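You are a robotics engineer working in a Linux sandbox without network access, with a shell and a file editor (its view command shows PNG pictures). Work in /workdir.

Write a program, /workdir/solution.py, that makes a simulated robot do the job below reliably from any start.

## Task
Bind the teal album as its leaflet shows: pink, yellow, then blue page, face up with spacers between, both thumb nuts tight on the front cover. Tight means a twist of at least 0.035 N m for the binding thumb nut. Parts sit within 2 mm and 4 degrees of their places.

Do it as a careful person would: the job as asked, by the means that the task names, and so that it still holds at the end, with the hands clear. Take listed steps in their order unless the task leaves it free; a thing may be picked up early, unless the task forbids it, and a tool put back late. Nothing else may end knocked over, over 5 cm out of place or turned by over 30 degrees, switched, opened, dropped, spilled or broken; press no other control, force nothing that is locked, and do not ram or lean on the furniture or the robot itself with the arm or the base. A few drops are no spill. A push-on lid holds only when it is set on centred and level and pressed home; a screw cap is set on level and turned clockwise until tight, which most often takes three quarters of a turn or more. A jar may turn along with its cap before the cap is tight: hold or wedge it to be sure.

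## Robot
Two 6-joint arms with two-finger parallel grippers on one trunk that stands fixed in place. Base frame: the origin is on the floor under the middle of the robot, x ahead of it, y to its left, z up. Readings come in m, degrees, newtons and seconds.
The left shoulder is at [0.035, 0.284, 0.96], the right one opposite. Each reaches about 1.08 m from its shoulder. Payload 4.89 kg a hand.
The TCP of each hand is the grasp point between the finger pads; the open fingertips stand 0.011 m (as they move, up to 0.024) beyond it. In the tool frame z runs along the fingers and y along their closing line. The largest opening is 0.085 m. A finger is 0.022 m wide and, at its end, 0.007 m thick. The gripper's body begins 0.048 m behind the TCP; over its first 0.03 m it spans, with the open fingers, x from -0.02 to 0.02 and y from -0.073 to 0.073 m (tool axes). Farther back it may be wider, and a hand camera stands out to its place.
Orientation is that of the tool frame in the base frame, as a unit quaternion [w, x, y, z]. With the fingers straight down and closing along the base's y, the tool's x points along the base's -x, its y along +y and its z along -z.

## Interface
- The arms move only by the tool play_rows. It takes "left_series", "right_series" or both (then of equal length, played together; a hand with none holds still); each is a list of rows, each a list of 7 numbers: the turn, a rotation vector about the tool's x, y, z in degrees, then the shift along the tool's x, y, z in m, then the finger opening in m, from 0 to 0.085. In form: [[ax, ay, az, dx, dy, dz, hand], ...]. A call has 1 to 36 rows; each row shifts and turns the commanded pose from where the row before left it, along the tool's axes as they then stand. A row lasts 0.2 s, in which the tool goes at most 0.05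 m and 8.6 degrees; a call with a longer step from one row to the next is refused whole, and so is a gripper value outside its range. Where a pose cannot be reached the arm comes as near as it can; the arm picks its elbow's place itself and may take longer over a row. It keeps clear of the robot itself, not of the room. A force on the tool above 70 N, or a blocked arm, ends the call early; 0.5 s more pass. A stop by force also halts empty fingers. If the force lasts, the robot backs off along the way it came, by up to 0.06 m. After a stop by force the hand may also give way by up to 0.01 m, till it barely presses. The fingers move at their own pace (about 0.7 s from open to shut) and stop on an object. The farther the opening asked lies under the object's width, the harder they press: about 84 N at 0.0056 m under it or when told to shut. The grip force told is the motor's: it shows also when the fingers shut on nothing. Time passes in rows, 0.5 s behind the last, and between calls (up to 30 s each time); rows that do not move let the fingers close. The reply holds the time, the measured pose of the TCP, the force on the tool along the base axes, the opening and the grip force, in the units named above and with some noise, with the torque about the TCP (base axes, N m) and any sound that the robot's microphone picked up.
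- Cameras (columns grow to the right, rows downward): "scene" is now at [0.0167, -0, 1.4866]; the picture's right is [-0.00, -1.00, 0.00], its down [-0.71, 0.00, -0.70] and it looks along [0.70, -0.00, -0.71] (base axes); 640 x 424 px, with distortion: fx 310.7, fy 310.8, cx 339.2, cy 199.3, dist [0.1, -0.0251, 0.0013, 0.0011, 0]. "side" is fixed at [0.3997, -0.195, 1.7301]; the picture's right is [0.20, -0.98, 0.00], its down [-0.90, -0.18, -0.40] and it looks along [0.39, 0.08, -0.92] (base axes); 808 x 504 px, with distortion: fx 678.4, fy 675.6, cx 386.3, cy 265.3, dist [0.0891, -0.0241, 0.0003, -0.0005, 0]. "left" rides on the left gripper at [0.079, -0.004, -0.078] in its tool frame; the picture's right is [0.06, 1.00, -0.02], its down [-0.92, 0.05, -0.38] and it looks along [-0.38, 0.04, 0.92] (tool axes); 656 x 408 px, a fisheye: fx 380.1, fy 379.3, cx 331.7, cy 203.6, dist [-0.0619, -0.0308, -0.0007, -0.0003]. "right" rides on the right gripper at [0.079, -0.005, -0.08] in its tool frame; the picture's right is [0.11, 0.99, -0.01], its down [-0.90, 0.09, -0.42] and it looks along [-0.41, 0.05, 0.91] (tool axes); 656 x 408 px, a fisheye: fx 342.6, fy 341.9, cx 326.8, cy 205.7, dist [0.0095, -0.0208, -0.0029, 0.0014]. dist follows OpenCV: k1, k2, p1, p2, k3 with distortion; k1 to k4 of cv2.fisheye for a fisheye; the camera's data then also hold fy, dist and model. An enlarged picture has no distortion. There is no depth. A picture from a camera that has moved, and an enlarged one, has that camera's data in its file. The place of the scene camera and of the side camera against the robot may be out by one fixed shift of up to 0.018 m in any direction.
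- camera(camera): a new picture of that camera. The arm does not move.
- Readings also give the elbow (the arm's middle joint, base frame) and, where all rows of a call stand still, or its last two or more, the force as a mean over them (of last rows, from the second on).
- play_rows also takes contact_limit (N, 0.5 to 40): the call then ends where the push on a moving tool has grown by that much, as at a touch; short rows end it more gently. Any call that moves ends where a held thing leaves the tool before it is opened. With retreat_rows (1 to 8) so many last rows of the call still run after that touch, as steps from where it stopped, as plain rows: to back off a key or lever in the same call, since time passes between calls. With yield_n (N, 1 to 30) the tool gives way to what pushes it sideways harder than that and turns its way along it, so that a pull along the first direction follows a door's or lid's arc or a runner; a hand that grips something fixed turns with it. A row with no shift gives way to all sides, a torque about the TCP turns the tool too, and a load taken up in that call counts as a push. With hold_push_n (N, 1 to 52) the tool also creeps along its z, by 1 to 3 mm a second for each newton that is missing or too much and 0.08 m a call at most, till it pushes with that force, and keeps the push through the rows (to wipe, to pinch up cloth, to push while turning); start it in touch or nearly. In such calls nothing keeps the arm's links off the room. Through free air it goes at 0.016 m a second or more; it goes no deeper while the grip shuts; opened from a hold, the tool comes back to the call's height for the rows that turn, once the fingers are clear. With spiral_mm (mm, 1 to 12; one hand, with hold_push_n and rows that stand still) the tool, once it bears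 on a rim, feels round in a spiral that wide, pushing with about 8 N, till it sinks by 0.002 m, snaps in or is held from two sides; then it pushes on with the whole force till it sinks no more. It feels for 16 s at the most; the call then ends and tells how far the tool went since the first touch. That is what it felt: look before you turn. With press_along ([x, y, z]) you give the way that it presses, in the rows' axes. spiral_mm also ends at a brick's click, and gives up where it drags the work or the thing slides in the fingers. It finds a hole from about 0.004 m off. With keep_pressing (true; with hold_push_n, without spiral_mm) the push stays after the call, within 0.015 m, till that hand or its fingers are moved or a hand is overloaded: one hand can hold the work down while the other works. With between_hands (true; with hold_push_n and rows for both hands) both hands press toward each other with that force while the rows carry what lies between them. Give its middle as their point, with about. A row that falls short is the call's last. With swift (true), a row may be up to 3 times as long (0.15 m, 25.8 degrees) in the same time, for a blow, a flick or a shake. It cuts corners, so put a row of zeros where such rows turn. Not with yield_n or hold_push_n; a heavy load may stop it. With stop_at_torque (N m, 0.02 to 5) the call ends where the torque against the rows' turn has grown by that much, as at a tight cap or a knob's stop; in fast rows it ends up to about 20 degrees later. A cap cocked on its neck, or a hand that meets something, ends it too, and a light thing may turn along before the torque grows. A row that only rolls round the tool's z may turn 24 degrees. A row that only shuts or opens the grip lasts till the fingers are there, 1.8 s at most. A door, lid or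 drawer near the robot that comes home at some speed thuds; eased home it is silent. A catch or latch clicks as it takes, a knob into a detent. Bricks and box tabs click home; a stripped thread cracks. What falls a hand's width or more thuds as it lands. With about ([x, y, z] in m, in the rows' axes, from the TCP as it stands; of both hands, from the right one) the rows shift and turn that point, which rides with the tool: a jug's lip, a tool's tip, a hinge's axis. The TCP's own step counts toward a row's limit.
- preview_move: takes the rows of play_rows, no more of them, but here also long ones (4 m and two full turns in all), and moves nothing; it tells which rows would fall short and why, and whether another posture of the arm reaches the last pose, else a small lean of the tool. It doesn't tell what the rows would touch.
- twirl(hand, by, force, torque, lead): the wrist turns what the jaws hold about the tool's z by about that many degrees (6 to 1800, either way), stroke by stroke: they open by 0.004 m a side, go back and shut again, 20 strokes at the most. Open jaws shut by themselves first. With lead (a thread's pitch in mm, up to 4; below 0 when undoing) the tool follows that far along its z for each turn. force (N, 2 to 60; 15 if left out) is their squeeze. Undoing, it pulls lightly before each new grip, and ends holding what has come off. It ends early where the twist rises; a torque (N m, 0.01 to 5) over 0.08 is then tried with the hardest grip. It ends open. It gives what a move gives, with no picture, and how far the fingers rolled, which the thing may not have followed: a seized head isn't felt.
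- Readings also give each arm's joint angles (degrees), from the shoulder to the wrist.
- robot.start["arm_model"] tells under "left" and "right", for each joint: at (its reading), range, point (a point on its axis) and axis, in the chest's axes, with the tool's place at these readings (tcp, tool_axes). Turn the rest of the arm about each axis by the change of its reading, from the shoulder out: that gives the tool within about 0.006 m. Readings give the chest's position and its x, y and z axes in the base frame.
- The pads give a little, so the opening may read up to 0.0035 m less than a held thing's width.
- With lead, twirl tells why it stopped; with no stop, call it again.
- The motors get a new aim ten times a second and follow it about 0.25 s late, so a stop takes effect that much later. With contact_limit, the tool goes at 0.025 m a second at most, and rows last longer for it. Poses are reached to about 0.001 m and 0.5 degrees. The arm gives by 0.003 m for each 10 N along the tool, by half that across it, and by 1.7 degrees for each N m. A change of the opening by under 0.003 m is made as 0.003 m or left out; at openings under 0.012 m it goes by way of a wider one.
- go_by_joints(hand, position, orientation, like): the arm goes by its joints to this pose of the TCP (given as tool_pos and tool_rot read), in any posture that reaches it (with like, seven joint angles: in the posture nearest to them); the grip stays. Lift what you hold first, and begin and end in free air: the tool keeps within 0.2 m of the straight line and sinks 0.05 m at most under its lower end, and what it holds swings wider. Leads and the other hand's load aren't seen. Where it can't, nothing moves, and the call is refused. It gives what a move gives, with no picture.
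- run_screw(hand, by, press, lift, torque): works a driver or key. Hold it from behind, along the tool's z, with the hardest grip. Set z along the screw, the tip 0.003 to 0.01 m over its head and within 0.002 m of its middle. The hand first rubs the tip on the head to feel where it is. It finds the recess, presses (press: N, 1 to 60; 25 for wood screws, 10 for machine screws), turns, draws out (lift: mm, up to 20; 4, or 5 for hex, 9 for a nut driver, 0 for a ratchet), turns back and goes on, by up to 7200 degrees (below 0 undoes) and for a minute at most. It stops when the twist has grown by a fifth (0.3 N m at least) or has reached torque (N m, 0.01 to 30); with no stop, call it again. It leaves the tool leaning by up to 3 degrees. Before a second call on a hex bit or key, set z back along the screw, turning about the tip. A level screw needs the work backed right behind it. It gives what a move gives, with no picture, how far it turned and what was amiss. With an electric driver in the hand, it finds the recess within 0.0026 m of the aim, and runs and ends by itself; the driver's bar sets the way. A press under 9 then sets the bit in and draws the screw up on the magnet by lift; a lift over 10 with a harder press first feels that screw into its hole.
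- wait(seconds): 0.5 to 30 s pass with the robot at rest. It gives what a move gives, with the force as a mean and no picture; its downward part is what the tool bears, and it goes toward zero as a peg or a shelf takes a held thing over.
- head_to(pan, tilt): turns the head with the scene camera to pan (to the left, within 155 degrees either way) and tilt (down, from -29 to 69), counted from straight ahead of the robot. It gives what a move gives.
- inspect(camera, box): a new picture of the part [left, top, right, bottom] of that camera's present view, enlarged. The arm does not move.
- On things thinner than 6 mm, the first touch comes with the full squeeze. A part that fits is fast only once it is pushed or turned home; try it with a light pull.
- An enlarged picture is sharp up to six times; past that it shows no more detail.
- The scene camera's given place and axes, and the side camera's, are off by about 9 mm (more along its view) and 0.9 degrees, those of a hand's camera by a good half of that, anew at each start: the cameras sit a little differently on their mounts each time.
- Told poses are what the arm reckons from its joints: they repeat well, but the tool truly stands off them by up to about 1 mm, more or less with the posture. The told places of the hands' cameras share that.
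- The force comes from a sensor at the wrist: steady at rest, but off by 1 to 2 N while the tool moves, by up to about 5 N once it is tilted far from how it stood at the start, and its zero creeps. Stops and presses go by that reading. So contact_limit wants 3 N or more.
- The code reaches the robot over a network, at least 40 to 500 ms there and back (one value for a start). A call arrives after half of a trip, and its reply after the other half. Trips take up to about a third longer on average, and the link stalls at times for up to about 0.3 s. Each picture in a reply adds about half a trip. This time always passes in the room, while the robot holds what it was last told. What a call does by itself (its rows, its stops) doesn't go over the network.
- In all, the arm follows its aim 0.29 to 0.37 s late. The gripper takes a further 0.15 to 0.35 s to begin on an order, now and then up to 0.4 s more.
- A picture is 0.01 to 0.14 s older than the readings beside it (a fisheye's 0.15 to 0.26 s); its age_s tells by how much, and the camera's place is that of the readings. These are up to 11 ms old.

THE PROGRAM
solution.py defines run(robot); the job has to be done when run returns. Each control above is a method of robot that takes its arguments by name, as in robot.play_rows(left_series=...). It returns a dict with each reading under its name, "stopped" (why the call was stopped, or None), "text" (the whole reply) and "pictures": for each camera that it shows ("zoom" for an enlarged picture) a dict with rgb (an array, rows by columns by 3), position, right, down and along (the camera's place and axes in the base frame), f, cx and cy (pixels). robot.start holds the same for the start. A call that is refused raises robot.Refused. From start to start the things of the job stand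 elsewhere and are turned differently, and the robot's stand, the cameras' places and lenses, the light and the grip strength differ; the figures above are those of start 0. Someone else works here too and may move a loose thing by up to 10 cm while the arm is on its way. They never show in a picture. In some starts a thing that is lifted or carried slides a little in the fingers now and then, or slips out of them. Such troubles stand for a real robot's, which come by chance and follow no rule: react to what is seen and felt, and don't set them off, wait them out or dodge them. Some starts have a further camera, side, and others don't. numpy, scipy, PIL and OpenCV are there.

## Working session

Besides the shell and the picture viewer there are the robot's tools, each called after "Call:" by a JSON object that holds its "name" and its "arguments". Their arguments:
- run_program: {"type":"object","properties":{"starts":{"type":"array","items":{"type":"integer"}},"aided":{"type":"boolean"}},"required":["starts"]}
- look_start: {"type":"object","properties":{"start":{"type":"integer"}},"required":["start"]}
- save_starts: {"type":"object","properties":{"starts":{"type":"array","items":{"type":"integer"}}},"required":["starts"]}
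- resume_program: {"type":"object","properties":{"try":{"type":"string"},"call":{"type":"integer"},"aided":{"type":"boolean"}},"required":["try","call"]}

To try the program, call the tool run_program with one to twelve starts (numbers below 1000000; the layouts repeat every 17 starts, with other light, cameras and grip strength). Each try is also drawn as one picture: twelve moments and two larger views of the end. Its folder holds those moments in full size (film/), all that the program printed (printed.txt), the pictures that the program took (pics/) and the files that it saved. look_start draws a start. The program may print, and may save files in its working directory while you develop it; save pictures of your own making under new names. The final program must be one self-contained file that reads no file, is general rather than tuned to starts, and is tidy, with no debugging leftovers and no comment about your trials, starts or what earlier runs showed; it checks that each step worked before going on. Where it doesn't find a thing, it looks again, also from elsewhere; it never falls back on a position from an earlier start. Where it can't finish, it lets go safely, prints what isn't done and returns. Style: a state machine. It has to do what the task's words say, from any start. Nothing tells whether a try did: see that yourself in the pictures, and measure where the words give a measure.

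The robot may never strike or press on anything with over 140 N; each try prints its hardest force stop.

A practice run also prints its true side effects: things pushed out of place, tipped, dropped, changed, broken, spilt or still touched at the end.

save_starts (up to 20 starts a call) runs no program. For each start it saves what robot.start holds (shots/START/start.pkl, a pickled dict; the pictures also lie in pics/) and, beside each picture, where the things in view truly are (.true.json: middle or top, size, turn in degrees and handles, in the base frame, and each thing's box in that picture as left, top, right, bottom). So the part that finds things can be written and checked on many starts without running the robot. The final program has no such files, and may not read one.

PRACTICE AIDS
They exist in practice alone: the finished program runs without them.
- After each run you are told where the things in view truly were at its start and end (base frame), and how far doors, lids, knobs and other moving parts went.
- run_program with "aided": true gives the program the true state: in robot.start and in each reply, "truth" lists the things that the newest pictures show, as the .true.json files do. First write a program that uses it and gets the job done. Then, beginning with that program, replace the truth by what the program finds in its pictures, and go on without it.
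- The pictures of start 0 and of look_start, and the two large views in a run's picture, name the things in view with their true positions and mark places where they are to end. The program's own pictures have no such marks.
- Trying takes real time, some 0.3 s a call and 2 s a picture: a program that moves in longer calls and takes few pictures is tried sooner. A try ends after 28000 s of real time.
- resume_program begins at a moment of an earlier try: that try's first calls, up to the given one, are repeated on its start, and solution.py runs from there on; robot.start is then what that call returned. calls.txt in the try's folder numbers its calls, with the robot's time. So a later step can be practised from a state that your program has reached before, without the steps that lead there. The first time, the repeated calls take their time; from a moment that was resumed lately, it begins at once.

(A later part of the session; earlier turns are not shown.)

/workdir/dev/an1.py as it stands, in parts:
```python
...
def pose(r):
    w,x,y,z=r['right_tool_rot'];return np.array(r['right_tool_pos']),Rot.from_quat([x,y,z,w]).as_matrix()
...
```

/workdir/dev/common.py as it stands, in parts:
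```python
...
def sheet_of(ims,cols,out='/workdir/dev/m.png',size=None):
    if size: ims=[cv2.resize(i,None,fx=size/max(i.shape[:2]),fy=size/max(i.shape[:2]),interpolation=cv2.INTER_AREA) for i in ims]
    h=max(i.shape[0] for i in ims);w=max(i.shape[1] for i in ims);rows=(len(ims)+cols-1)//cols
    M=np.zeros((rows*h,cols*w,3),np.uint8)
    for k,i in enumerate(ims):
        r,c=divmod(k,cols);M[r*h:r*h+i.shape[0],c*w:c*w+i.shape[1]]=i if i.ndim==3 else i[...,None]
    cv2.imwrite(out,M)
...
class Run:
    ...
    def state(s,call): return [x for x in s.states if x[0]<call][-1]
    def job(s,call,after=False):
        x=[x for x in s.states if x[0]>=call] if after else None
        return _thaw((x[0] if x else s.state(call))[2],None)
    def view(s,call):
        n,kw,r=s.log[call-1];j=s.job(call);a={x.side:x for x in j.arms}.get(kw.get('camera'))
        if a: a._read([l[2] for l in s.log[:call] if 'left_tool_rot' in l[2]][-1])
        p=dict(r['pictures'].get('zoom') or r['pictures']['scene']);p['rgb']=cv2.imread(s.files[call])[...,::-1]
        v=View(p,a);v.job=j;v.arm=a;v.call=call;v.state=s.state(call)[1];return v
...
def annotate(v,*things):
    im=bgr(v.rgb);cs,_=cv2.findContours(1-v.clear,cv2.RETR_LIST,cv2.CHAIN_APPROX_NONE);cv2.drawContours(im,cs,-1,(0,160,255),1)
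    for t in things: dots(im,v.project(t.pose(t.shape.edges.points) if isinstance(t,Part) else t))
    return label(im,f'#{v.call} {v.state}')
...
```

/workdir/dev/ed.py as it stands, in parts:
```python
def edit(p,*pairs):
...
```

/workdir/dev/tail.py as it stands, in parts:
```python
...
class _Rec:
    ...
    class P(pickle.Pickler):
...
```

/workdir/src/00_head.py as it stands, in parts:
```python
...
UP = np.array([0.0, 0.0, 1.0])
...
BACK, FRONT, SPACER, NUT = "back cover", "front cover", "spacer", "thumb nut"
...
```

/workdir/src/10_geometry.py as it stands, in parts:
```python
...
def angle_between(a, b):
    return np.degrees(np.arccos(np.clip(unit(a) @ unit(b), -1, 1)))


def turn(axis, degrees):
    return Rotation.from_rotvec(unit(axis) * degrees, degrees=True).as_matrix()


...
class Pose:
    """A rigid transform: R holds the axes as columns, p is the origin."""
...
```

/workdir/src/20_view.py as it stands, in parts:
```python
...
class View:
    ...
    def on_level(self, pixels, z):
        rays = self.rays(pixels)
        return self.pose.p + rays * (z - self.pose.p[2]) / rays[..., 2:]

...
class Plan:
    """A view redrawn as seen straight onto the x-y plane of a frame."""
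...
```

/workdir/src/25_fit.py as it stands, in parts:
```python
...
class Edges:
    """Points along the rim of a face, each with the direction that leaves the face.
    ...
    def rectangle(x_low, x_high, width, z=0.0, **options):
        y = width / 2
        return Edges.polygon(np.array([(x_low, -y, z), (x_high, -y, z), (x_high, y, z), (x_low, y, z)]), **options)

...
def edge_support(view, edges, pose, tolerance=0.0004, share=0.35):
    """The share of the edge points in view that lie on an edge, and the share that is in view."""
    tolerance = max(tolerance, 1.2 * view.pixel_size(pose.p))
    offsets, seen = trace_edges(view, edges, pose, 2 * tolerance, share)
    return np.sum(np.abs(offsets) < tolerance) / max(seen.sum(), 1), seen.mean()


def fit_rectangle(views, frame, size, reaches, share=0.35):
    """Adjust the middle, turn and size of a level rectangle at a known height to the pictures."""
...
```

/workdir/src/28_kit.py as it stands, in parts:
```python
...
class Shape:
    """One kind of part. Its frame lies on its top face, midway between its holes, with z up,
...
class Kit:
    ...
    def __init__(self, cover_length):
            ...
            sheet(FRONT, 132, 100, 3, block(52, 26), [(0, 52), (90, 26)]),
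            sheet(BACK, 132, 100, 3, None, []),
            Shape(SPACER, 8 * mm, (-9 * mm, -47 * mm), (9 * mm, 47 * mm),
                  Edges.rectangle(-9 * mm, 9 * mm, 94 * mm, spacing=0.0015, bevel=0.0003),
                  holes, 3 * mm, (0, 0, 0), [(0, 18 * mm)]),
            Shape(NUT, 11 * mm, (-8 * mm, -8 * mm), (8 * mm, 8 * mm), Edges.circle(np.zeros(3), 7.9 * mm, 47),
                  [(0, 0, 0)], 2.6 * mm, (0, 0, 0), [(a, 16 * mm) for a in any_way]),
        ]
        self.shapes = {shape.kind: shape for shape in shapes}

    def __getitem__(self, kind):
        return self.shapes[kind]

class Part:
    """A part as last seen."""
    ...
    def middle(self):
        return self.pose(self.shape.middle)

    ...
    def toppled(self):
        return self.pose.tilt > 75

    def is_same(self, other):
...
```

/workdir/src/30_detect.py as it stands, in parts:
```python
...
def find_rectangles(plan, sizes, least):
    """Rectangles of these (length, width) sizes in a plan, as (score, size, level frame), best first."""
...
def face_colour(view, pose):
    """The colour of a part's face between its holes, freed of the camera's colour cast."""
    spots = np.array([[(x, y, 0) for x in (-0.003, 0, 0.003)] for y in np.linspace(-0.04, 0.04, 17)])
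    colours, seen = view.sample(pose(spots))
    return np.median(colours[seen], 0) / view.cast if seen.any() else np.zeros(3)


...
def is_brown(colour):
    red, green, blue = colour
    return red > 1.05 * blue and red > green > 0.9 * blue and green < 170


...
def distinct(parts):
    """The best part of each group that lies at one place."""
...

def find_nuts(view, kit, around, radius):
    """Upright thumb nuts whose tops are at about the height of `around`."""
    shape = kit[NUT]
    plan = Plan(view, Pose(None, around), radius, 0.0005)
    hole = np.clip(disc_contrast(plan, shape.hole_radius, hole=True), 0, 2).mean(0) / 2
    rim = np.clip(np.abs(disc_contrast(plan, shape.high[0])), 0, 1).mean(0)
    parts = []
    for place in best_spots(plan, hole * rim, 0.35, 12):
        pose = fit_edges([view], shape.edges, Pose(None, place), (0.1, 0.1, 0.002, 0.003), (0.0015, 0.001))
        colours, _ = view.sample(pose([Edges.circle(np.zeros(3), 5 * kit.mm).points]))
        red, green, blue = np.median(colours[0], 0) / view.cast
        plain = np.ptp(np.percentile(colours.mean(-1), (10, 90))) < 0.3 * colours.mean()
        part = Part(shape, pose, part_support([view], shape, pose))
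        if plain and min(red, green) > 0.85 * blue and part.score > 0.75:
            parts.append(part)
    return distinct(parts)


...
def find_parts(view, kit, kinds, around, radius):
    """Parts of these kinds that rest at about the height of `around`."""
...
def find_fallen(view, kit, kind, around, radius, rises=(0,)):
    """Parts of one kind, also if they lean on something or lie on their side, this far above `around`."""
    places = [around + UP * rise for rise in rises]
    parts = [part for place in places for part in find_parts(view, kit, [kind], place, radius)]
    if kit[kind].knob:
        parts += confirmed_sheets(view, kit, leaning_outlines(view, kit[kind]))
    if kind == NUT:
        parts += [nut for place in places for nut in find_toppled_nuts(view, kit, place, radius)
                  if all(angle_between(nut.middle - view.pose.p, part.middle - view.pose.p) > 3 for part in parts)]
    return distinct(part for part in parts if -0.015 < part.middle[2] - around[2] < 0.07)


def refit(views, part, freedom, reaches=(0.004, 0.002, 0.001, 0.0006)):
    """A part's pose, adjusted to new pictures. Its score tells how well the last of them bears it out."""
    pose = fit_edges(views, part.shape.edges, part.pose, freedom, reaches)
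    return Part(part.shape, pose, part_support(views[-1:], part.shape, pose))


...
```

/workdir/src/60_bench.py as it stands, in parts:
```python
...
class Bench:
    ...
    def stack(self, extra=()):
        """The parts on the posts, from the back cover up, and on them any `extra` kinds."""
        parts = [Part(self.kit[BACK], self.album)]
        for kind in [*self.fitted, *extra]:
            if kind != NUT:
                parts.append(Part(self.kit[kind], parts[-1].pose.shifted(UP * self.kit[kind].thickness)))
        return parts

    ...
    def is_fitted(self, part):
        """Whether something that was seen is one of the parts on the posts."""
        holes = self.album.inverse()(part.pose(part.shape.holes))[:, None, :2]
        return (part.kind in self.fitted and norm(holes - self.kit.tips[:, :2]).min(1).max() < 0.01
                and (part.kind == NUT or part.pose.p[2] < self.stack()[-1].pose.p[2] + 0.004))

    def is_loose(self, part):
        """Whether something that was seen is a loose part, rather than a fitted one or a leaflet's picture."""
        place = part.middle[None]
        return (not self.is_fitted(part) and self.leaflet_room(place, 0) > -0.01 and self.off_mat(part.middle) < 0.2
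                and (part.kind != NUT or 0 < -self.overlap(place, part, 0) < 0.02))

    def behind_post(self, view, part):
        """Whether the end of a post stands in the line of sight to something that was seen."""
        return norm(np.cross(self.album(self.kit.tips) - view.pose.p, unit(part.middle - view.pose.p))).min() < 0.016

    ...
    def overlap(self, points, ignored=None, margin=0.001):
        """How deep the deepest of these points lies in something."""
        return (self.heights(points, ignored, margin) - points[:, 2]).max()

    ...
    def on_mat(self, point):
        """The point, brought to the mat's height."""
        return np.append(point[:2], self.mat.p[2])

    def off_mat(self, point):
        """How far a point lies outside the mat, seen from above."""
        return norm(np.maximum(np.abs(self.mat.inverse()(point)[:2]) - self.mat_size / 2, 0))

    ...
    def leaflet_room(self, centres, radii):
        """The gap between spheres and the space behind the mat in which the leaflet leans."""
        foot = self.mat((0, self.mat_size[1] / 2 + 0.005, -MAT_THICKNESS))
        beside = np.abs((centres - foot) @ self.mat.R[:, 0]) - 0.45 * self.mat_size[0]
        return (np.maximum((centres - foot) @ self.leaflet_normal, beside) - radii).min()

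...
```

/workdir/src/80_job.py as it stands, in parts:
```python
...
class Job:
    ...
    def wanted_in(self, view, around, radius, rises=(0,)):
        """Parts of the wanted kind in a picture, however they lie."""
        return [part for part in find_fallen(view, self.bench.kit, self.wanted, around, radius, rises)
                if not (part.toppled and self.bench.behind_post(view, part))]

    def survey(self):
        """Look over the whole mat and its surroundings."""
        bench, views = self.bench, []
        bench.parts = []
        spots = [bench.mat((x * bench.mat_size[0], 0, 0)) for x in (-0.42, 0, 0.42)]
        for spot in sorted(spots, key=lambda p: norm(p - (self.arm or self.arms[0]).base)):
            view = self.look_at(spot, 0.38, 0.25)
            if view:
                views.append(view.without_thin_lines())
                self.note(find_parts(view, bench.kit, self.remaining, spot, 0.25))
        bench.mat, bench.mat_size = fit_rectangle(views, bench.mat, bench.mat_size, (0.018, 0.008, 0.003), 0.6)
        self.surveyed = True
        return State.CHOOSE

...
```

```bash
cd /workdir && cat dev/common.py dev/ed.py dev/inject.py dev/tail.py dev/nud.py
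```

```text
import glob,pickle,sys,types,time
import numpy as np
np.set_printoptions(suppress=True,linewidth=200,precision=4)
for f in sorted(glob.glob('/workdir/src/*.py')): exec(compile(open(f).read(),f,'exec'))
DATA=sorted(glob.glob('/workdir/runs/00[67]_*/data.pkl'),key=lambda f:int(f.split('start')[1].split('/')[0]))
class FakeRobot:
    def __init__(s,start): s.start=start
def load(f,cal=True):
    d=pickle.load(open(f,'rb')); d['n']=int(f.split('start')[1].split('/')[0])
    d['arms']={s:Arm(FakeRobot(d['start']),s) for s in('left','right')}
    for s,a in d['arms'].items():
        a.camera_told=Pose(*d['mount'][s])
    if cal:
        d['cal']=pickle.load(open(f.replace('data.pkl','cal.pkl'),'rb'))
        for s,c in d['cal'].items(): d['arms'][s].camera_error=Pose(*c['err'])
    d['th']=lambda n:[t for t in d['truth'] if n in t['name']]
    b=d['th']('back cover')[0]; d['F']=Pose(turn(UP,b['yaw']),[*b['centre'][:2],b['foot_top_z'][0]])
    def views(tag,side=None):
        o=[]
        for s in d['shots']:
            if s['tag'].startswith(tag) and side in(None,s['cam']):
                a=d['arms'].get(s['cam'])
                if a: a.width=s['width']
                v=View(s['pic'],a); v.shot=s; o.append(v)
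        return o
    d['views']=views
    if cal:
        for s in d['cal']:
            v=views('cal',s)[1];fr,size,_=cover_dots(v,d['F'].at_height(d['cal'][s]['z']))
            d['arms'][s].colour_cast=colour_cast(v,fr,size)
        d['kit']=Kit(0.128*{3:.9998,5:.9949,7:.9829,9:.9504,11:.9942,12:.9462,13:1.0009,15:.9984,19:.949}[d['n']])
        d['zm']=d['cal']['right']['z']-0.003
    return d
def bgr(x): return np.ascontiguousarray(np.clip(x,0,255).astype(np.uint8)[...,::-1])
def sheet_of(ims,cols,out='/workdir/dev/m.png',size=None):
    if size: ims=[cv2.resize(i,None,fx=size/max(i.shape[:2]),fy=size/max(i.shape[:2]),interpolation=cv2.INTER_AREA) for i in ims]
    h=max(i.shape[0] for i in ims);w=max(i.shape[1] for i in ims);rows=(len(ims)+cols-1)//cols
    M=np.zeros((rows*h,cols*w,3),np.uint8)
    for k,i in enumerate(ims):
        r,c=divmod(k,cols);M[r*h:r*h+i.shape[0],c*w:c*w+i.shape[1]]=i if i.ndim==3 else i[...,None]
    cv2.imwrite(out,M)
def label(im,t):
    cv2.putText(im,t,(3,14),0,0.5,(0,0,0),3);cv2.putText(im,t,(3,14),0,0.5,(255,255,255),1);return im
def dots(im,px,c=(0,0,255),r=1):
    for p in np.reshape(px,(-1,2)):
        if np.all(np.abs(p)<5000): cv2.circle(im,tuple(np.round(p*16).astype(int)),int(r*16),c,-1,cv2.LINE_AA,4)
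    return im
exec(open('/workdir/dev/tail.py').read())
_thaw0=_thaw
def _thaw(b,robot):
    j=_thaw0(b,robot)
    if j.bench:
        k=Kit(j.bench.kit.mm*132)
        for n,sh in j.bench.kit.shapes.items(): sh.__dict__.update(k[n].__dict__)
    return j
class Run:
    def __init__(s,name):
        s.dir=glob.glob(f'/workdir/runs/{name}')[0];d=pickle.load(open(s.dir+'/log.pkl','rb'));s.log=d['log'];s.states=d['states'];s.start=d['start']
        s.name=s.dir.split('/')[-1]
        fs=sorted((f for f in glob.glob(s.dir+'/pics/*.png') if not f.split('/')[-1].startswith('000')),key=lambda f:int(f.split('/')[-1].split('_')[0]))
        s.files={}
        for cam in ('zoom','scene'):
            calls=[k+1 for k,l in enumerate(s.log) if isinstance(l[2],dict) and cam in l[2]['pictures']]
            s.files.update(zip(calls[::-1],[f for f in fs if cam in f][::-1]))
    def state(s,call): return [x for x in s.states if x[0]<call][-1]
    def job(s,call,after=False):
        x=[x for x in s.states if x[0]>=call] if after else None
        return _thaw((x[0] if x else s.state(call))[2],None)
    def view(s,call):
        n,kw,r=s.log[call-1];j=s.job(call);a={x.side:x for x in j.arms}.get(kw.get('camera'))
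        if a: a._read([l[2] for l in s.log[:call] if 'left_tool_rot' in l[2]][-1])
        p=dict(r['pictures'].get('zoom') or r['pictures']['scene']);p['rgb']=cv2.imread(s.files[call])[...,::-1]
        v=View(p,a);v.job=j;v.arm=a;v.call=call;v.state=s.state(call)[1];return v
    def views(s,state=None): return [s.view(c) for c in sorted(s.files) if state in (None,s.state(c)[1])]
    def show(s,a,b):
        for k in range(a,b+1):
            n,kw,r=s.log[k-1]
            if isinstance(r,str): print(k,n,r);continue
            side=kw.get('hand') or ('left' if 'left_series' in kw else 'right' if 'right_series' in kw else None)
            if side: print(k,n,len(kw.get(side+'_series',[])),{a:b for a,b in kw.items() if 'series' not in a and a!='hand'},'t',r['clock'],r[side+'_tool_pos'],'F',r[side+'_ft_force'],'T',r[side+'_wrist_torque'],'w',r[side+'_gripper_width'],r[side+'_grip_force'],(r['stopped'] or '')[:60])
def annotate(v,*things):
    im=bgr(v.rgb);cs,_=cv2.findContours(1-v.clear,cv2.RETR_LIST,cv2.CHAIN_APPROX_NONE);cv2.drawContours(im,cs,-1,(0,160,255),1)
    for t in things: dots(im,v.project(t.pose(t.shape.edges.points) if isinstance(t,Part) else t))
    return label(im,f'#{v.call} {v.state}')
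thaw=lambda b:_thaw(b,None)
def edit(p,*pairs):
    p='/workdir/src/'+p; s=open(p).read()
    for a,b in pairs:
        if isinstance(a,tuple):
            i=s.index(a[0]); j=s.index(a[1],i) if a[1] else len(s); s=s[:i]+b+s[j:]
        else:
            assert s.count(a)==1,(p,a,s.count(a)); s=s.replace(a,b)
    open(p,'w').write(s)

# ---- practice-only fault injection
_align=Job.align; _done=set()
def _drop_align(job):
    arm,bench,shape=job.arm,job.bench,job.shape; k=len(bench.fitted)
    rng=np.random.default_rng(int(abs(bench.album.p[0])*1e7)+k)
    seat=plan_seat(bench,arm,shape,job.hold)
    if k in _done or seat is None: return _align(job)
    _done.add(k)
    if rng.random()>{NUT:1,SPACER:0.6}.get(shape.kind,0.35): return _align(job)
    target=job.cleared(sighting_pose(bench,shape,hover_pose(bench,shape,seat,job.hold)))
    way=[job.cleared(p) for p in [arm.aim]+arm.path(arm.aim,target,0.036)]
    n=int(rng.integers(1,len(way)+1))
    arm.move(*way[:n],step=0.045); arm.opening=arm.width+0.008
    arm.move(*way[n:n+4],step=0.045,rest=4); arm.set_opening(0)
    raise Setback(f'INJECTED DROP {n}/{len(way)}')
Job.align=_drop_align


# ---- dev wrapper
import pickle, traceback, time as _time, base64, io, zlib
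class _Rec:
    def __init__(s, robot):
        s._r = robot; s.start = robot.start; s.Refused = robot.Refused; s.log = []; s.notes = []
    def __getattr__(s, name):
        if name.startswith('_'): raise AttributeError(name)
        def call(**kw):
            try: r = getattr(s._r, name)(**kw)
            except s.Refused as e:
                s.log.append((name, kw, str(e))); s.notes.append(f'   #{len(s.log)} REFUSED {e}'); raise
            q = dict(r); q['pictures'] = {k: {a: b for a, b in p.items() if a != 'rgb'} for k, p in (r.get('pictures') or {}).items()}
            s.log.append((name, kw, q))
            if r.get('stopped') or name == 'twirl': s.notes.append(f'   #{len(s.log)} {r["stopped"]}'[:110])
            for l in r['text'].split('\n'):
                if 'sound' in l or 'heard' in l: s.notes.append(f'   #{len(s.log)} {l}')
            return r
        return call
def _freeze(o):
    class P(pickle.Pickler):
        def persistent_id(s, x):
            if isinstance(x, _Rec): return 'robot'
            if isinstance(x, np.ndarray) and x.size > 100000: return 'big'
            if isinstance(x, type) and x.__name__ in ('Job','Arm','Pose','Bench','Kit','Shape','Part','Edges','View'): return x.__name__
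    b = io.BytesIO(); P(b, 2).dump(o); return b.getvalue()
def _thaw(b, robot):
    class U(pickle.Unpickler):
        def persistent_load(s, k): return robot if k == 'robot' else None if k == 'big' else globals()[k]
    return U(io.BytesIO(b)).load()
_RESUME = None
_EXPERIMENT = None
def run(robot):
    R = _Rec(robot); states = []
    import builtins
    def _print(*a):
        R.notes.append('   > ' + ' '.join(map(str, a)))
        if str(a[0])[:1].isupper(): builtins.print(*a)
    globals()['print'] = _print
    try:
        if _RESUME:
            job = _thaw(zlib.decompress(base64.b64decode(_RESUME[1])), R); state = State[_RESUME[0]]
            states.append((0, state.name, _freeze(job)))
            if _EXPERIMENT: state = _EXPERIMENT(job) or State.END
        else:
            job = Job(R); state = State.ORIENT
        while state is not State.END:
            states.append((len(R.log), state.name, _freeze(job)))
            a = job.arm
            R.notes.append('#%d t%.0f cpu%.0f %s %s %s' % (len(R.log), max(x.reply['clock'] for x in job.arms), _time.process_time(), state.name, job.wanted, a.side + ' w%.1f F%s' % (a.width * 1e3, a.force) if a else '')
                + (' hold %s tilt %.1f' % ((job.hold.p * 1e3).round(1), 180 - job.hold.tilt) if job.hold else '') + (' album %s %.1f' % ((job.bench.album.p * 1e3).round(1), job.bench.album.yaw) if state.name in ('THREAD', 'MOUNT', 'SURVEY', 'FINISH') else ''))
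            state = job.step(state)
    except Exception:
        print(traceback.format_exc()[-900:])
    finally:
        open('notes.txt', 'w').write('\n'.join(R.notes) + '\n')
        st = dict(robot.start); st['pictures'] = {k: {a: (b if a != 'rgb' else np.shape(b)) for a, b in p.items()} for k, p in (st.get('pictures') or {}).items()}
        pickle.dump(dict(start=st, log=R.log, states=states), open('log.pkl', 'wb'))
from common import *
ims=[]
for d in sorted(glob.glob(f'/workdir/runs/{sys.argv[1]}/log.pkl')):
    r=Run(d.split('/')[-2])
    for k,(c,st,_) in enumerate(r.states[:-1]):
        e=r.states[k+1][0]
        if st!='NUDGE' or e==c: continue
        j=thaw(r.states[k][2]); j2=thaw(r.states[k+1][2]); b=j.bench; M=b.mat(Edges.rectangle(-b.mat_size[0]/2,b.mat_size[0]/2,b.mat_size[1],spacing=0.004).points)
        a=j2.arm; T=[]
        for x in (e-2,e-1): a._read(r.log[x-1][2]); T.append(a.pose(fingertips(0,.0238))); print(r.name,x,a.force,(T[-1][:,2].min()-b.mat.p[2]).round(4),(a.reply['stopped'] or '')[:20])
        for x in (c,min(x for x in r.files if x>e)):
            v=r.view(x); im=annotate(v,M,min(j2.bench.parts,key=lambda p:norm(p.middle-j.part.middle))); dots(im,v.project(T[0]),(0,255,0)); dots(im,v.project(T[1]),(255,255,0)); ims.append(label(im,' '*15+r.name))
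sheet_of(ims,6,size=310)
```

```bash
cd /workdir/dev && cat > t1.py <<'E'
from common import *
for name,c in (('026_start1',366),('026_start14',482)):
    r=Run(name); v=r.view(c); j=v.job; b=j.bench; kit=b.kit
    print(name,v.state,'stack top',(b.stack()[-1].pose.p[2]-b.mat.p[2])*1e3,'last',j.part.middle)
    spot=b.on_mat(j.part.middle)
    for rise in (0,.015,.03,.043,b.stack()[-1].pose.p[2]-b.mat.p[2]):
        ps=find_parts(v,kit,[NUT],spot+UP*rise,0.19)
        print(rise,[(p.middle.round(4),round(p.score,2),b.is_loose(p),round(-b.overlap(p.middle[None],p,0),4)) for p in ps])
    ps=j.wanted_in(v,spot,0.19,(0,.015,.03,.043))
    print('all',[(p.middle.round(4),round(p.score,2),p.toppled,b.is_loose(p),round(-b.overlap(p.middle[None],p,0),4)) for p in ps])
r=Run('026_start12'); v=r.view(101); j=v.job; b=j.bench
print(v.state); part=j.part; shape=j.shape
s=refit([v],part,(4,4,.004,.004)); print(s.score,s.middle,s.pose.tilt,b.is_fitted(s),b.leaflet_room(s.middle[None],0),b.off_mat(s.middle))
E
python3 t1.py; grep -n -A12 '^#9[0-9] ' ../runs/026_start12/notes.txt | cut -c1-150 | head -30
```

```text
026_start1 SEARCH stack top 43.24265672556293 last [0.7141 0.1571 0.8217]
0 [(array([ 0.6468, -0.0029,  0.7544]), 1.0, np.True_, np.float64(0.0103))]
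0.015 [(array([0.6466, 0.0045, 0.7689]), 1.0, np.False_, np.float64(0.0247))]
0.03 [(array([0.6935, 0.136 , 0.7861]), 1.0, np.False_, np.float64(-0.0013))]
0.043 [(array([0.6912, 0.1362, 0.7975]), 1.0, np.True_, np.float64(0.01))]
0.043242656725562933 [(array([0.6912, 0.1362, 0.7976]), 1.0, np.True_, np.float64(0.0102))]
all [(array([ 0.6468, -0.0029,  0.7544]), 1.0, np.False_, np.True_, np.float64(0.0103)), (array([0.6935, 0.136 , 0.7861]), 1.0, np.False_, np.False_, np.float64(-0.0013))]
026_start14 SEARCH stack top 43.911437179805944 last [ 0.663  -0.0879  0.8204]
0 []
0.015 []
0.03 [(array([ 0.6594, -0.1015,  0.7845]), 1.0, np.False_, np.float64(-0.002)), (array([ 0.6862, -0.0549,  0.7834]), 0.95, False, np.float64(-0.0031))]
0.043 [(array([ 0.658 , -0.1039,  0.7965]), 1.0, np.True_, np.float64(0.01)), (array([ 0.6833, -0.0599,  0.7964]), 0.97, False, np.float64(0.001))]
0.043911437179805946 [(array([ 0.658 , -0.1041,  0.7972]), 1.0, np.True_, np.float64(0.0107)), (array([ 0.6831, -0.0602,  0.7972]), 0.97, False, np.float64(0.0018))]
all [(array([ 0.6594, -0.1015,  0.7845]), 1.0, np.False_, np.False_, np.float64(-0.002)), (array([ 0.6833, -0.0599,  0.7964]), 0.97, np.False_, False, np.float64(0.001))]
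EXAMINE
1.0 [ 0.633  -0.2057  0.7502] 0.6624329924711536 False 0.07922027318066872 0.0
19:#92 t202 cpu27 ALIGN spacer right w16.8 F[ 0.3 -0.5 -0.2] hold [ 0.3  0.2 18.1] tilt 0.1
20-   > ALIGN, spacer: INJECTED DROP 1/7
21:#95 t207 cpu27 RECOVER spacer right w0.0 F[0.16 0.2  0.34] hold [ 0.3  0.2 18.1] tilt 0.1
22:#97 t210 cpu27 CHOOSE spacer right w26.1 F[0.14 0.22 0.34]
23:#97 t210 cpu27 SEARCH spacer right w26.1 F[0.14 0.22 0.34]
24:#99 t213 cpu36 EXAMINE spacer right w85.2 F[ 0.01  0.09 -0.01]
25-#101 t225 cpu37 GRASP spacer right w85.2 F[0.43 0.18 0.3 ]
26-#101 t225 cpu37 NUDGE spacer right w85.2 F[0.43 0.18 0.3 ]
27-#115 t264 cpu48 EXAMINE spacer right w0.0 F[ 0.7 -0.7  0. ]
28-#117 t269 cpu48 GRASP spacer right w84.9 F[ 0.19  0.41 -0.3 ]
29-#125 t282 cpu48 ALIGN spacer right w16.8 F[-0.4  0.3 -0.3] hold [-0.2 -0.1 18. ] tilt 0.1
30-#127 t285 cpu49 THREAD spacer right w16.5 F[0.   0.04 0.06] hold [ 0.3  0.  19.1] tilt 0.4 album [ 620.4 -419.6  745.4] -84.7
31-#139 t315 cpu49 VERIFY spacer right w26.1 F[ 0.4 -0.1 -0.1]
32-#141 t318 cpu50 CHOOSE yellow page right w85.2 F[ 0.05 -0.24  0.59]
33-#141 t318 cpu50 EXAMINE yellow page right w85.2 F[ 0.05 -0.24  0.59]
34-#143 t321 cpu50 GRASP yellow page right w85.2 F[0.18 0.1  0.03]
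35-#151 t336 cpu50 ALIGN yellow page right w25.5 F[ 0.1  0.1 -0.1] hold [53.4 -0.3 24.5] tilt 0.3
36-#154 t339 cpu51 THREAD yellow page right w25.5 F[-0.04  0.15  0.2 ] hold [53.6 -0.  24.8] tilt 0.4 album [ 621.3 -419.1  745.1] -84.4
```

```bash
cd /workdir/dev && cat > e1.py <<'E'
from ed import edit
edit('30_detect.py',("    return distinct(part for part in parts if -0.015 < part.middle[2] - around[2] < 0.07)","    return [part for part in parts if -0.015 < part.middle[2] - around[2] < 0.07]"))
edit('80_job.py',(('        """Parts of the wanted kind in a picture, however they lie."""','    def survey(self):'),
'''        """Loose parts of the wanted kind in a picture, however they lie."""
        bench = self.bench
        return distinct(part for part in find_fallen(view, bench.kit, self.wanted, around, radius, rises)
                        if bench.is_loose(part) and not (part.toppled and bench.behind_post(view, part)))

'''))
E
python3 e1.py && python3 t1.py | grep all; grep -n -A40 '^#24[0-9] ' ../runs/026_start7/notes.txt | cut -c1-130 | head -48
cat > t2.py <<'E'
from common import *
r=Run('026_start7')
cs=[c for c in sorted(r.files) if 250<c<300][:6]
print(cs)
sheet_of([annotate(r.view(c)) for c in cs],3,size=520)
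E
python3 t2.py
```

```text
all [(array([ 0.6468, -0.0029,  0.7544]), 1.0, np.False_, np.True_, np.float64(0.0103)), (array([0.6912, 0.1362, 0.7975]), 1.0, np.False_, np.True_, np.float64(0.01))]
all [(array([ 0.658 , -0.1039,  0.7965]), 1.0, np.False_, np.True_, np.float64(0.01))]
57:#242 t556 cpu65 EXAMINE spacer right w0.0 F[ 0.6 -0.9 -1.4]
58:#244 t564 cpu65 GRASP spacer right w85.1 F[ 0.42  0.56 -0.18]
59-#252 t578 cpu65 ALIGN spacer right w17.3 F[ 0.1  0.8 -0.2] hold [-0.7 -0.5 18.6] tilt 0.3
60-   > ALIGN, spacer: INJECTED DROP 11/13
61-#255 t585 cpu65 RECOVER spacer right w0.0 F[0.17 0.23 0.15] hold [-0.7 -0.5 18.6] tilt 0.3
62-#257 t589 cpu65 CHOOSE spacer right w25.9 F[0.1  0.18 0.13]
63-#257 t589 cpu65 SEARCH spacer right w25.9 F[0.1  0.18 0.13]
64-#262 t634 cpu109 EXAMINE spacer left w84.8 F[-0.69  0.37 -0.17]
65-   > EXAMINE, spacer: it is not where it was seen
66-#264 t648 cpu110 RECOVER spacer left w84.8 F[-0.36  0.09 -0.8 ]
67-#265 t650 cpu110 CHOOSE spacer left w84.8 F[-0.55  0.35 -0.8 ]
68-#265 t650 cpu110 SEARCH spacer left w84.8 F[-0.55  0.35 -0.8 ]
69-#271 t718 cpu207 EXAMINE spacer left w84.8 F[-0.47  0.25 -0.3 ]
70-   > EXAMINE, spacer: it is not where it was seen
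71-#273 t751 cpu209 RECOVER spacer left w84.8 F[-0.24  0.12 -0.77]
72-#274 t754 cpu209 CHOOSE spacer left w84.8 F[-0.24  0.55 -0.89]
73-#274 t754 cpu209 SEARCH spacer left w84.8 F[-0.24  0.55 -0.89]
74-#280 t816 cpu296 EXAMINE spacer left w84.8 F[-0.52 -0.13 -0.6 ]
75-   > EXAMINE, spacer: it is not where it was seen
76-#282 t846 cpu297 RECOVER spacer left w84.8 F[-0.61 -0.08 -0.54]
77-#283 t848 cpu297 CHOOSE spacer left w84.8 F[-0.74  0.35 -0.54]
78-#283 t848 cpu297 SEARCH spacer left w84.8 F[-0.74  0.35 -0.54]
79-#289 t894 cpu349 EXAMINE spacer left w84.8 F[-0.87  0.42 -0.51]
80-   > EXAMINE, spacer: it is not where it was seen
81-#291 t907 cpu350 RECOVER spacer left w84.8 F[-0.31  0.35 -0.83]
82-#292 t910 cpu350 CHOOSE spacer left w84.8 F[-0.38  0.56 -0.71]
83-#292 t910 cpu350 SEARCH spacer left w84.8 F[-0.38  0.56 -0.71]
84-#298 t973 cpu441 EXAMINE spacer left w84.8 F[-0.81  0.22 -0.75]
85-   > EXAMINE, spacer: it is not where it was seen
86-#300 t1004 cpu443 RECOVER spacer left w84.8 F[-0.67  0.15 -0.46]
87-#301 t1006 cpu443 CHOOSE spacer left w84.8 F[-0.92  0.47 -0.58]
88-#301 t1006 cpu443 SEARCH spacer left w84.8 F[-0.92  0.47 -0.58]
89-#307 t1068 cpu532 EXAMINE spacer left w84.8 F[-0.6   0.1  -0.34]
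90-   > EXAMINE, spacer: it is not where it was seen
91-#309 t1101 cpu534 RECOVER spacer left w84.8 F[-0.7   0.24 -0.78]
92-#310 t1103 cpu534 CHOOSE spacer left w84.8 F[-1.1   0.46 -0.8 ]
93-#310 t1103 cpu534 SEARCH spacer left w84.8 F[-1.1   0.46 -0.8 ]
94-#316 t1140 cpu570 EXAMINE spacer left w84.8 F[-1.09  0.19 -0.46]
95-   > EXAMINE, spacer: it is not where it was seen
96-#318 t1150 cpu572 RECOVER spacer left w84.8 F[-0.3   0.15  0.07]
97-#319 t1153 cpu572 CHOOSE spacer left w84.8 F[-0.55  0.37  0.14]
98-#319 t1153 cpu572 SEARCH spacer left w84.8 F[-0.55  0.37  0.14]
[260, 262, 264, 267, 269, 271]
```

View /workdir/dev/m.png

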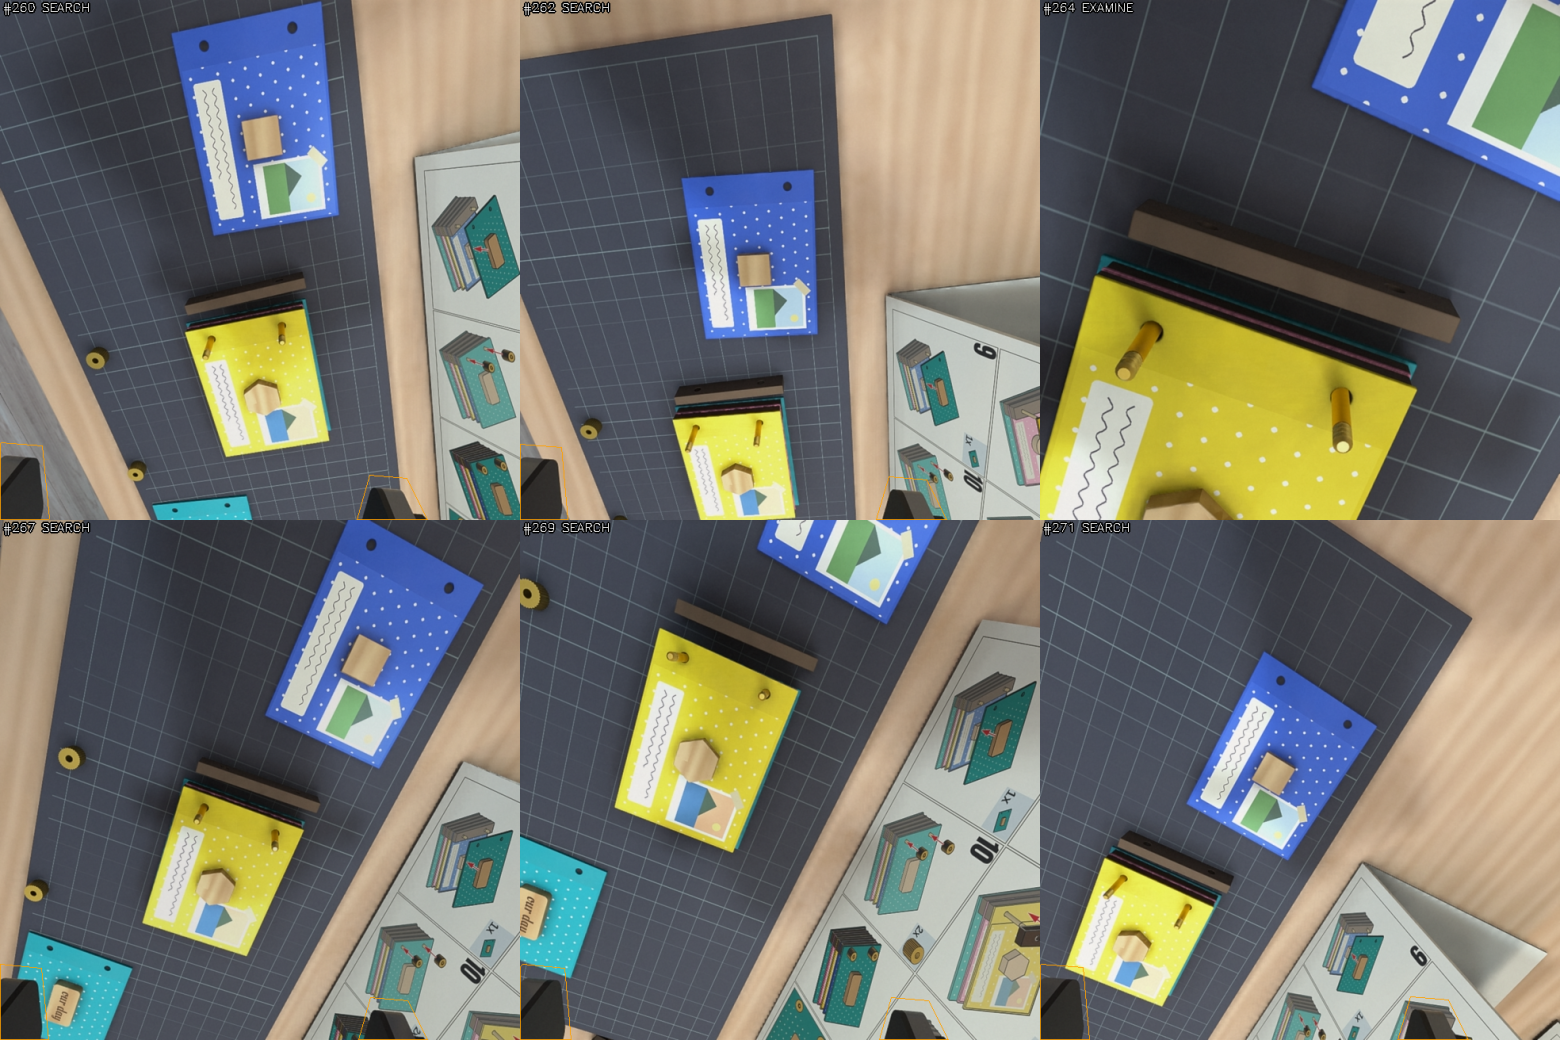

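```bash
cd /workdir/dev && cp -r ../src /workdir/dev/src_before_edge && cat > e2.py <<'E'
from ed import edit
edit('28_kit.py',
("        self.shapes = {shape.kind: shape for shape in shapes}\n",
"""        self.shapes = {shape.kind: shape for shape in shapes}
        self.spacer_on_edge = Shape(SPACER, 18 * mm, (-4 * mm, -47 * mm), (4 * mm, 47 * mm),
                                    Edges.rectangle(-4 * mm, 4 * mm, 94 * mm), holes, 3 * mm, (0, 0, 0), [])
"""),
("        return self.pose.tilt > 75\n","        return self.pose.tilt > 75 or not self.shape.grips\n"))
edit('30_detect.py',
("def find_nuts(view, kit, around, radius):",
'''def find_spacers_on_edge(view, kit, around, radius):
    """Plain brown strips of the size of a spacer's narrow side."""
    shape, parts = kit.spacer_on_edge, []
    plan = Plan(view, Pose(None, around + UP * shape.thickness), radius, 0.001)
    size = (shape.high - shape.low)[::-1]
    for _, _, frame in find_rectangles(plan, [size], 0.7)[:10]:
        frame, found = fit_rectangle([view], frame, size, (0.002, 0.001))
        pose = frame @ Pose(turn(UP, 90))
        if np.all(np.abs(found - size) < (0.004, 0.001)) and is_brown(face_colour(view, pose)):
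            parts.append(Part(shape, pose, 0.9 * np.prod(edge_support(view, shape.outline, pose, 0.0007))))
    return [part for part in parts if part.score > 0.75]


def find_nuts(view, kit, around, radius):'''),
("    if kind == NUT:\n        parts += [nut",
"""    if kind == SPACER:
        parts += find_spacers_on_edge(view, kit, around, radius)
    if kind == NUT:
        parts += [nut"""))
E
python3 e2.py && cat > t3.py <<'E'
from common import *
from multiprocessing import Pool
def f(name):
    r=Run(name); out=[]
    for c in sorted(r.files):
        st=r.state(c)[1]
        if st not in('SEARCH','EXAMINE'): continue
        j=r.job(c)
        if j.wanted!=SPACER and st!='SEARCH': continue
        if name=='026_start7' and c>292: break
        v=r.view(c); b=j.bench
        spot=v.on_level(v.size/2,b.mat.p[2])
        ps=[p for p in find_spacers_on_edge(v,b.kit,spot,0.19 if st=='SEARCH' else 0.073) if b.is_loose(p)]
        out.append((name,c,st,[(p.middle.round(3).tolist(),round(p.score,2),round(angle_between(v.pose.p-p.middle,UP))) for p in ps]))
    return out
names=[d.split('/')[-2] for d in sorted(glob.glob('/workdir/runs/02[356]_*/log.pkl'))]
n=0
with Pool(4) as P:
    for o in P.imap(f,names):
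        for x in o:
            n+=1
            if x[3] or (x[0]=='026_start7' and x[1]>255): print(*x)
print(n,'views')
E
nproc; time python3 t3.py
```

```text
2multiprocessing.pool.RemoteTraceback: 
"""
Traceback (most recent call last):
  File "/workdir/dev/t3.py", line 13, in f
    ps=[p for p in find_spacers_on_edge(v,b.kit,spot,0.19 if st=='SEARCH' else 0.073) if b.is_loose(p)]
                   ~~~~~~~~~~~~~~~~~~~~^^^^^^^^^^^^^^^^^^^^^^^^^^^^^^^^^^^^^^^^^^^^^^
  File "/workdir/src/30_detect.py", line 216, in find_spacers_on_edge
    shape, parts = kit.spacer_on_edge, []
                   ^^^^^^^^^^^^^^^^^^
AttributeError: 'Kit' object has no attribute 'spacer_on_edge'
"""

The above exception was the direct cause of the following exception:

Traceback (most recent call last):
  File "/workdir/dev/t3.py", line 19, in <module>
    for o in P.imap(f,names):
             ~~~~~~^^^^^^^^^
AttributeError: 'Kit' object has no attribute 'spacer_on_edge'

real	0m1.317s
user	0m1.242s
sys	0m0.323s
```

```bash
cd /workdir/dev && grep -c spacer_on_edge ../src/28_kit.py ../src/30_detect.py common.py; grep -q spacer_on_edge common.py || sed -i 's/^        k=Kit(j.bench.kit.mm\*132)$/        k=Kit(j.bench.kit.mm*132); j.bench.kit.spacer_on_edge=k.spacer_on_edge/' common.py; sed -i 's/Pool(4)/Pool(2)/' t3.py; time python3 t3.py
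```

```text
../src/28_kit.py:1
../src/30_detect.py:1
common.py:0
026_start7 260 SEARCH [([0.672, 0.14, 0.757], np.float64(0.9), 20)]
026_start7 262 SEARCH []
026_start7 264 EXAMINE [([0.672, 0.14, 0.757], np.float64(0.9), 15)]
026_start7 267 SEARCH [([0.672, 0.14, 0.757], np.float64(0.9), 15)]
026_start7 269 SEARCH []
026_start7 271 SEARCH []
026_start7 273 EXAMINE []
026_start7 276 SEARCH [([0.672, 0.14, 0.757], np.float64(0.9), 15)]
026_start7 278 SEARCH [([0.672, 0.14, 0.757], np.float64(0.9), 6)]
026_start7 280 SEARCH [([0.666, 0.144, 0.757], np.float64(0.82), 26)]
026_start7 282 EXAMINE []
026_start7 285 SEARCH [([0.672, 0.14, 0.757], np.float64(0.9), 15)]
026_start7 287 SEARCH [([0.672, 0.14, 0.757], np.float64(0.9), 16)]
026_start7 289 SEARCH [([0.672, 0.14, 0.757], np.float64(0.9), 34)]
026_start7 291 EXAMINE [([0.672, 0.14, 0.757], np.float64(0.9), 15)]
364 views
real	0m44.082s
user	1m22.973s
sys	0m2.248s
```

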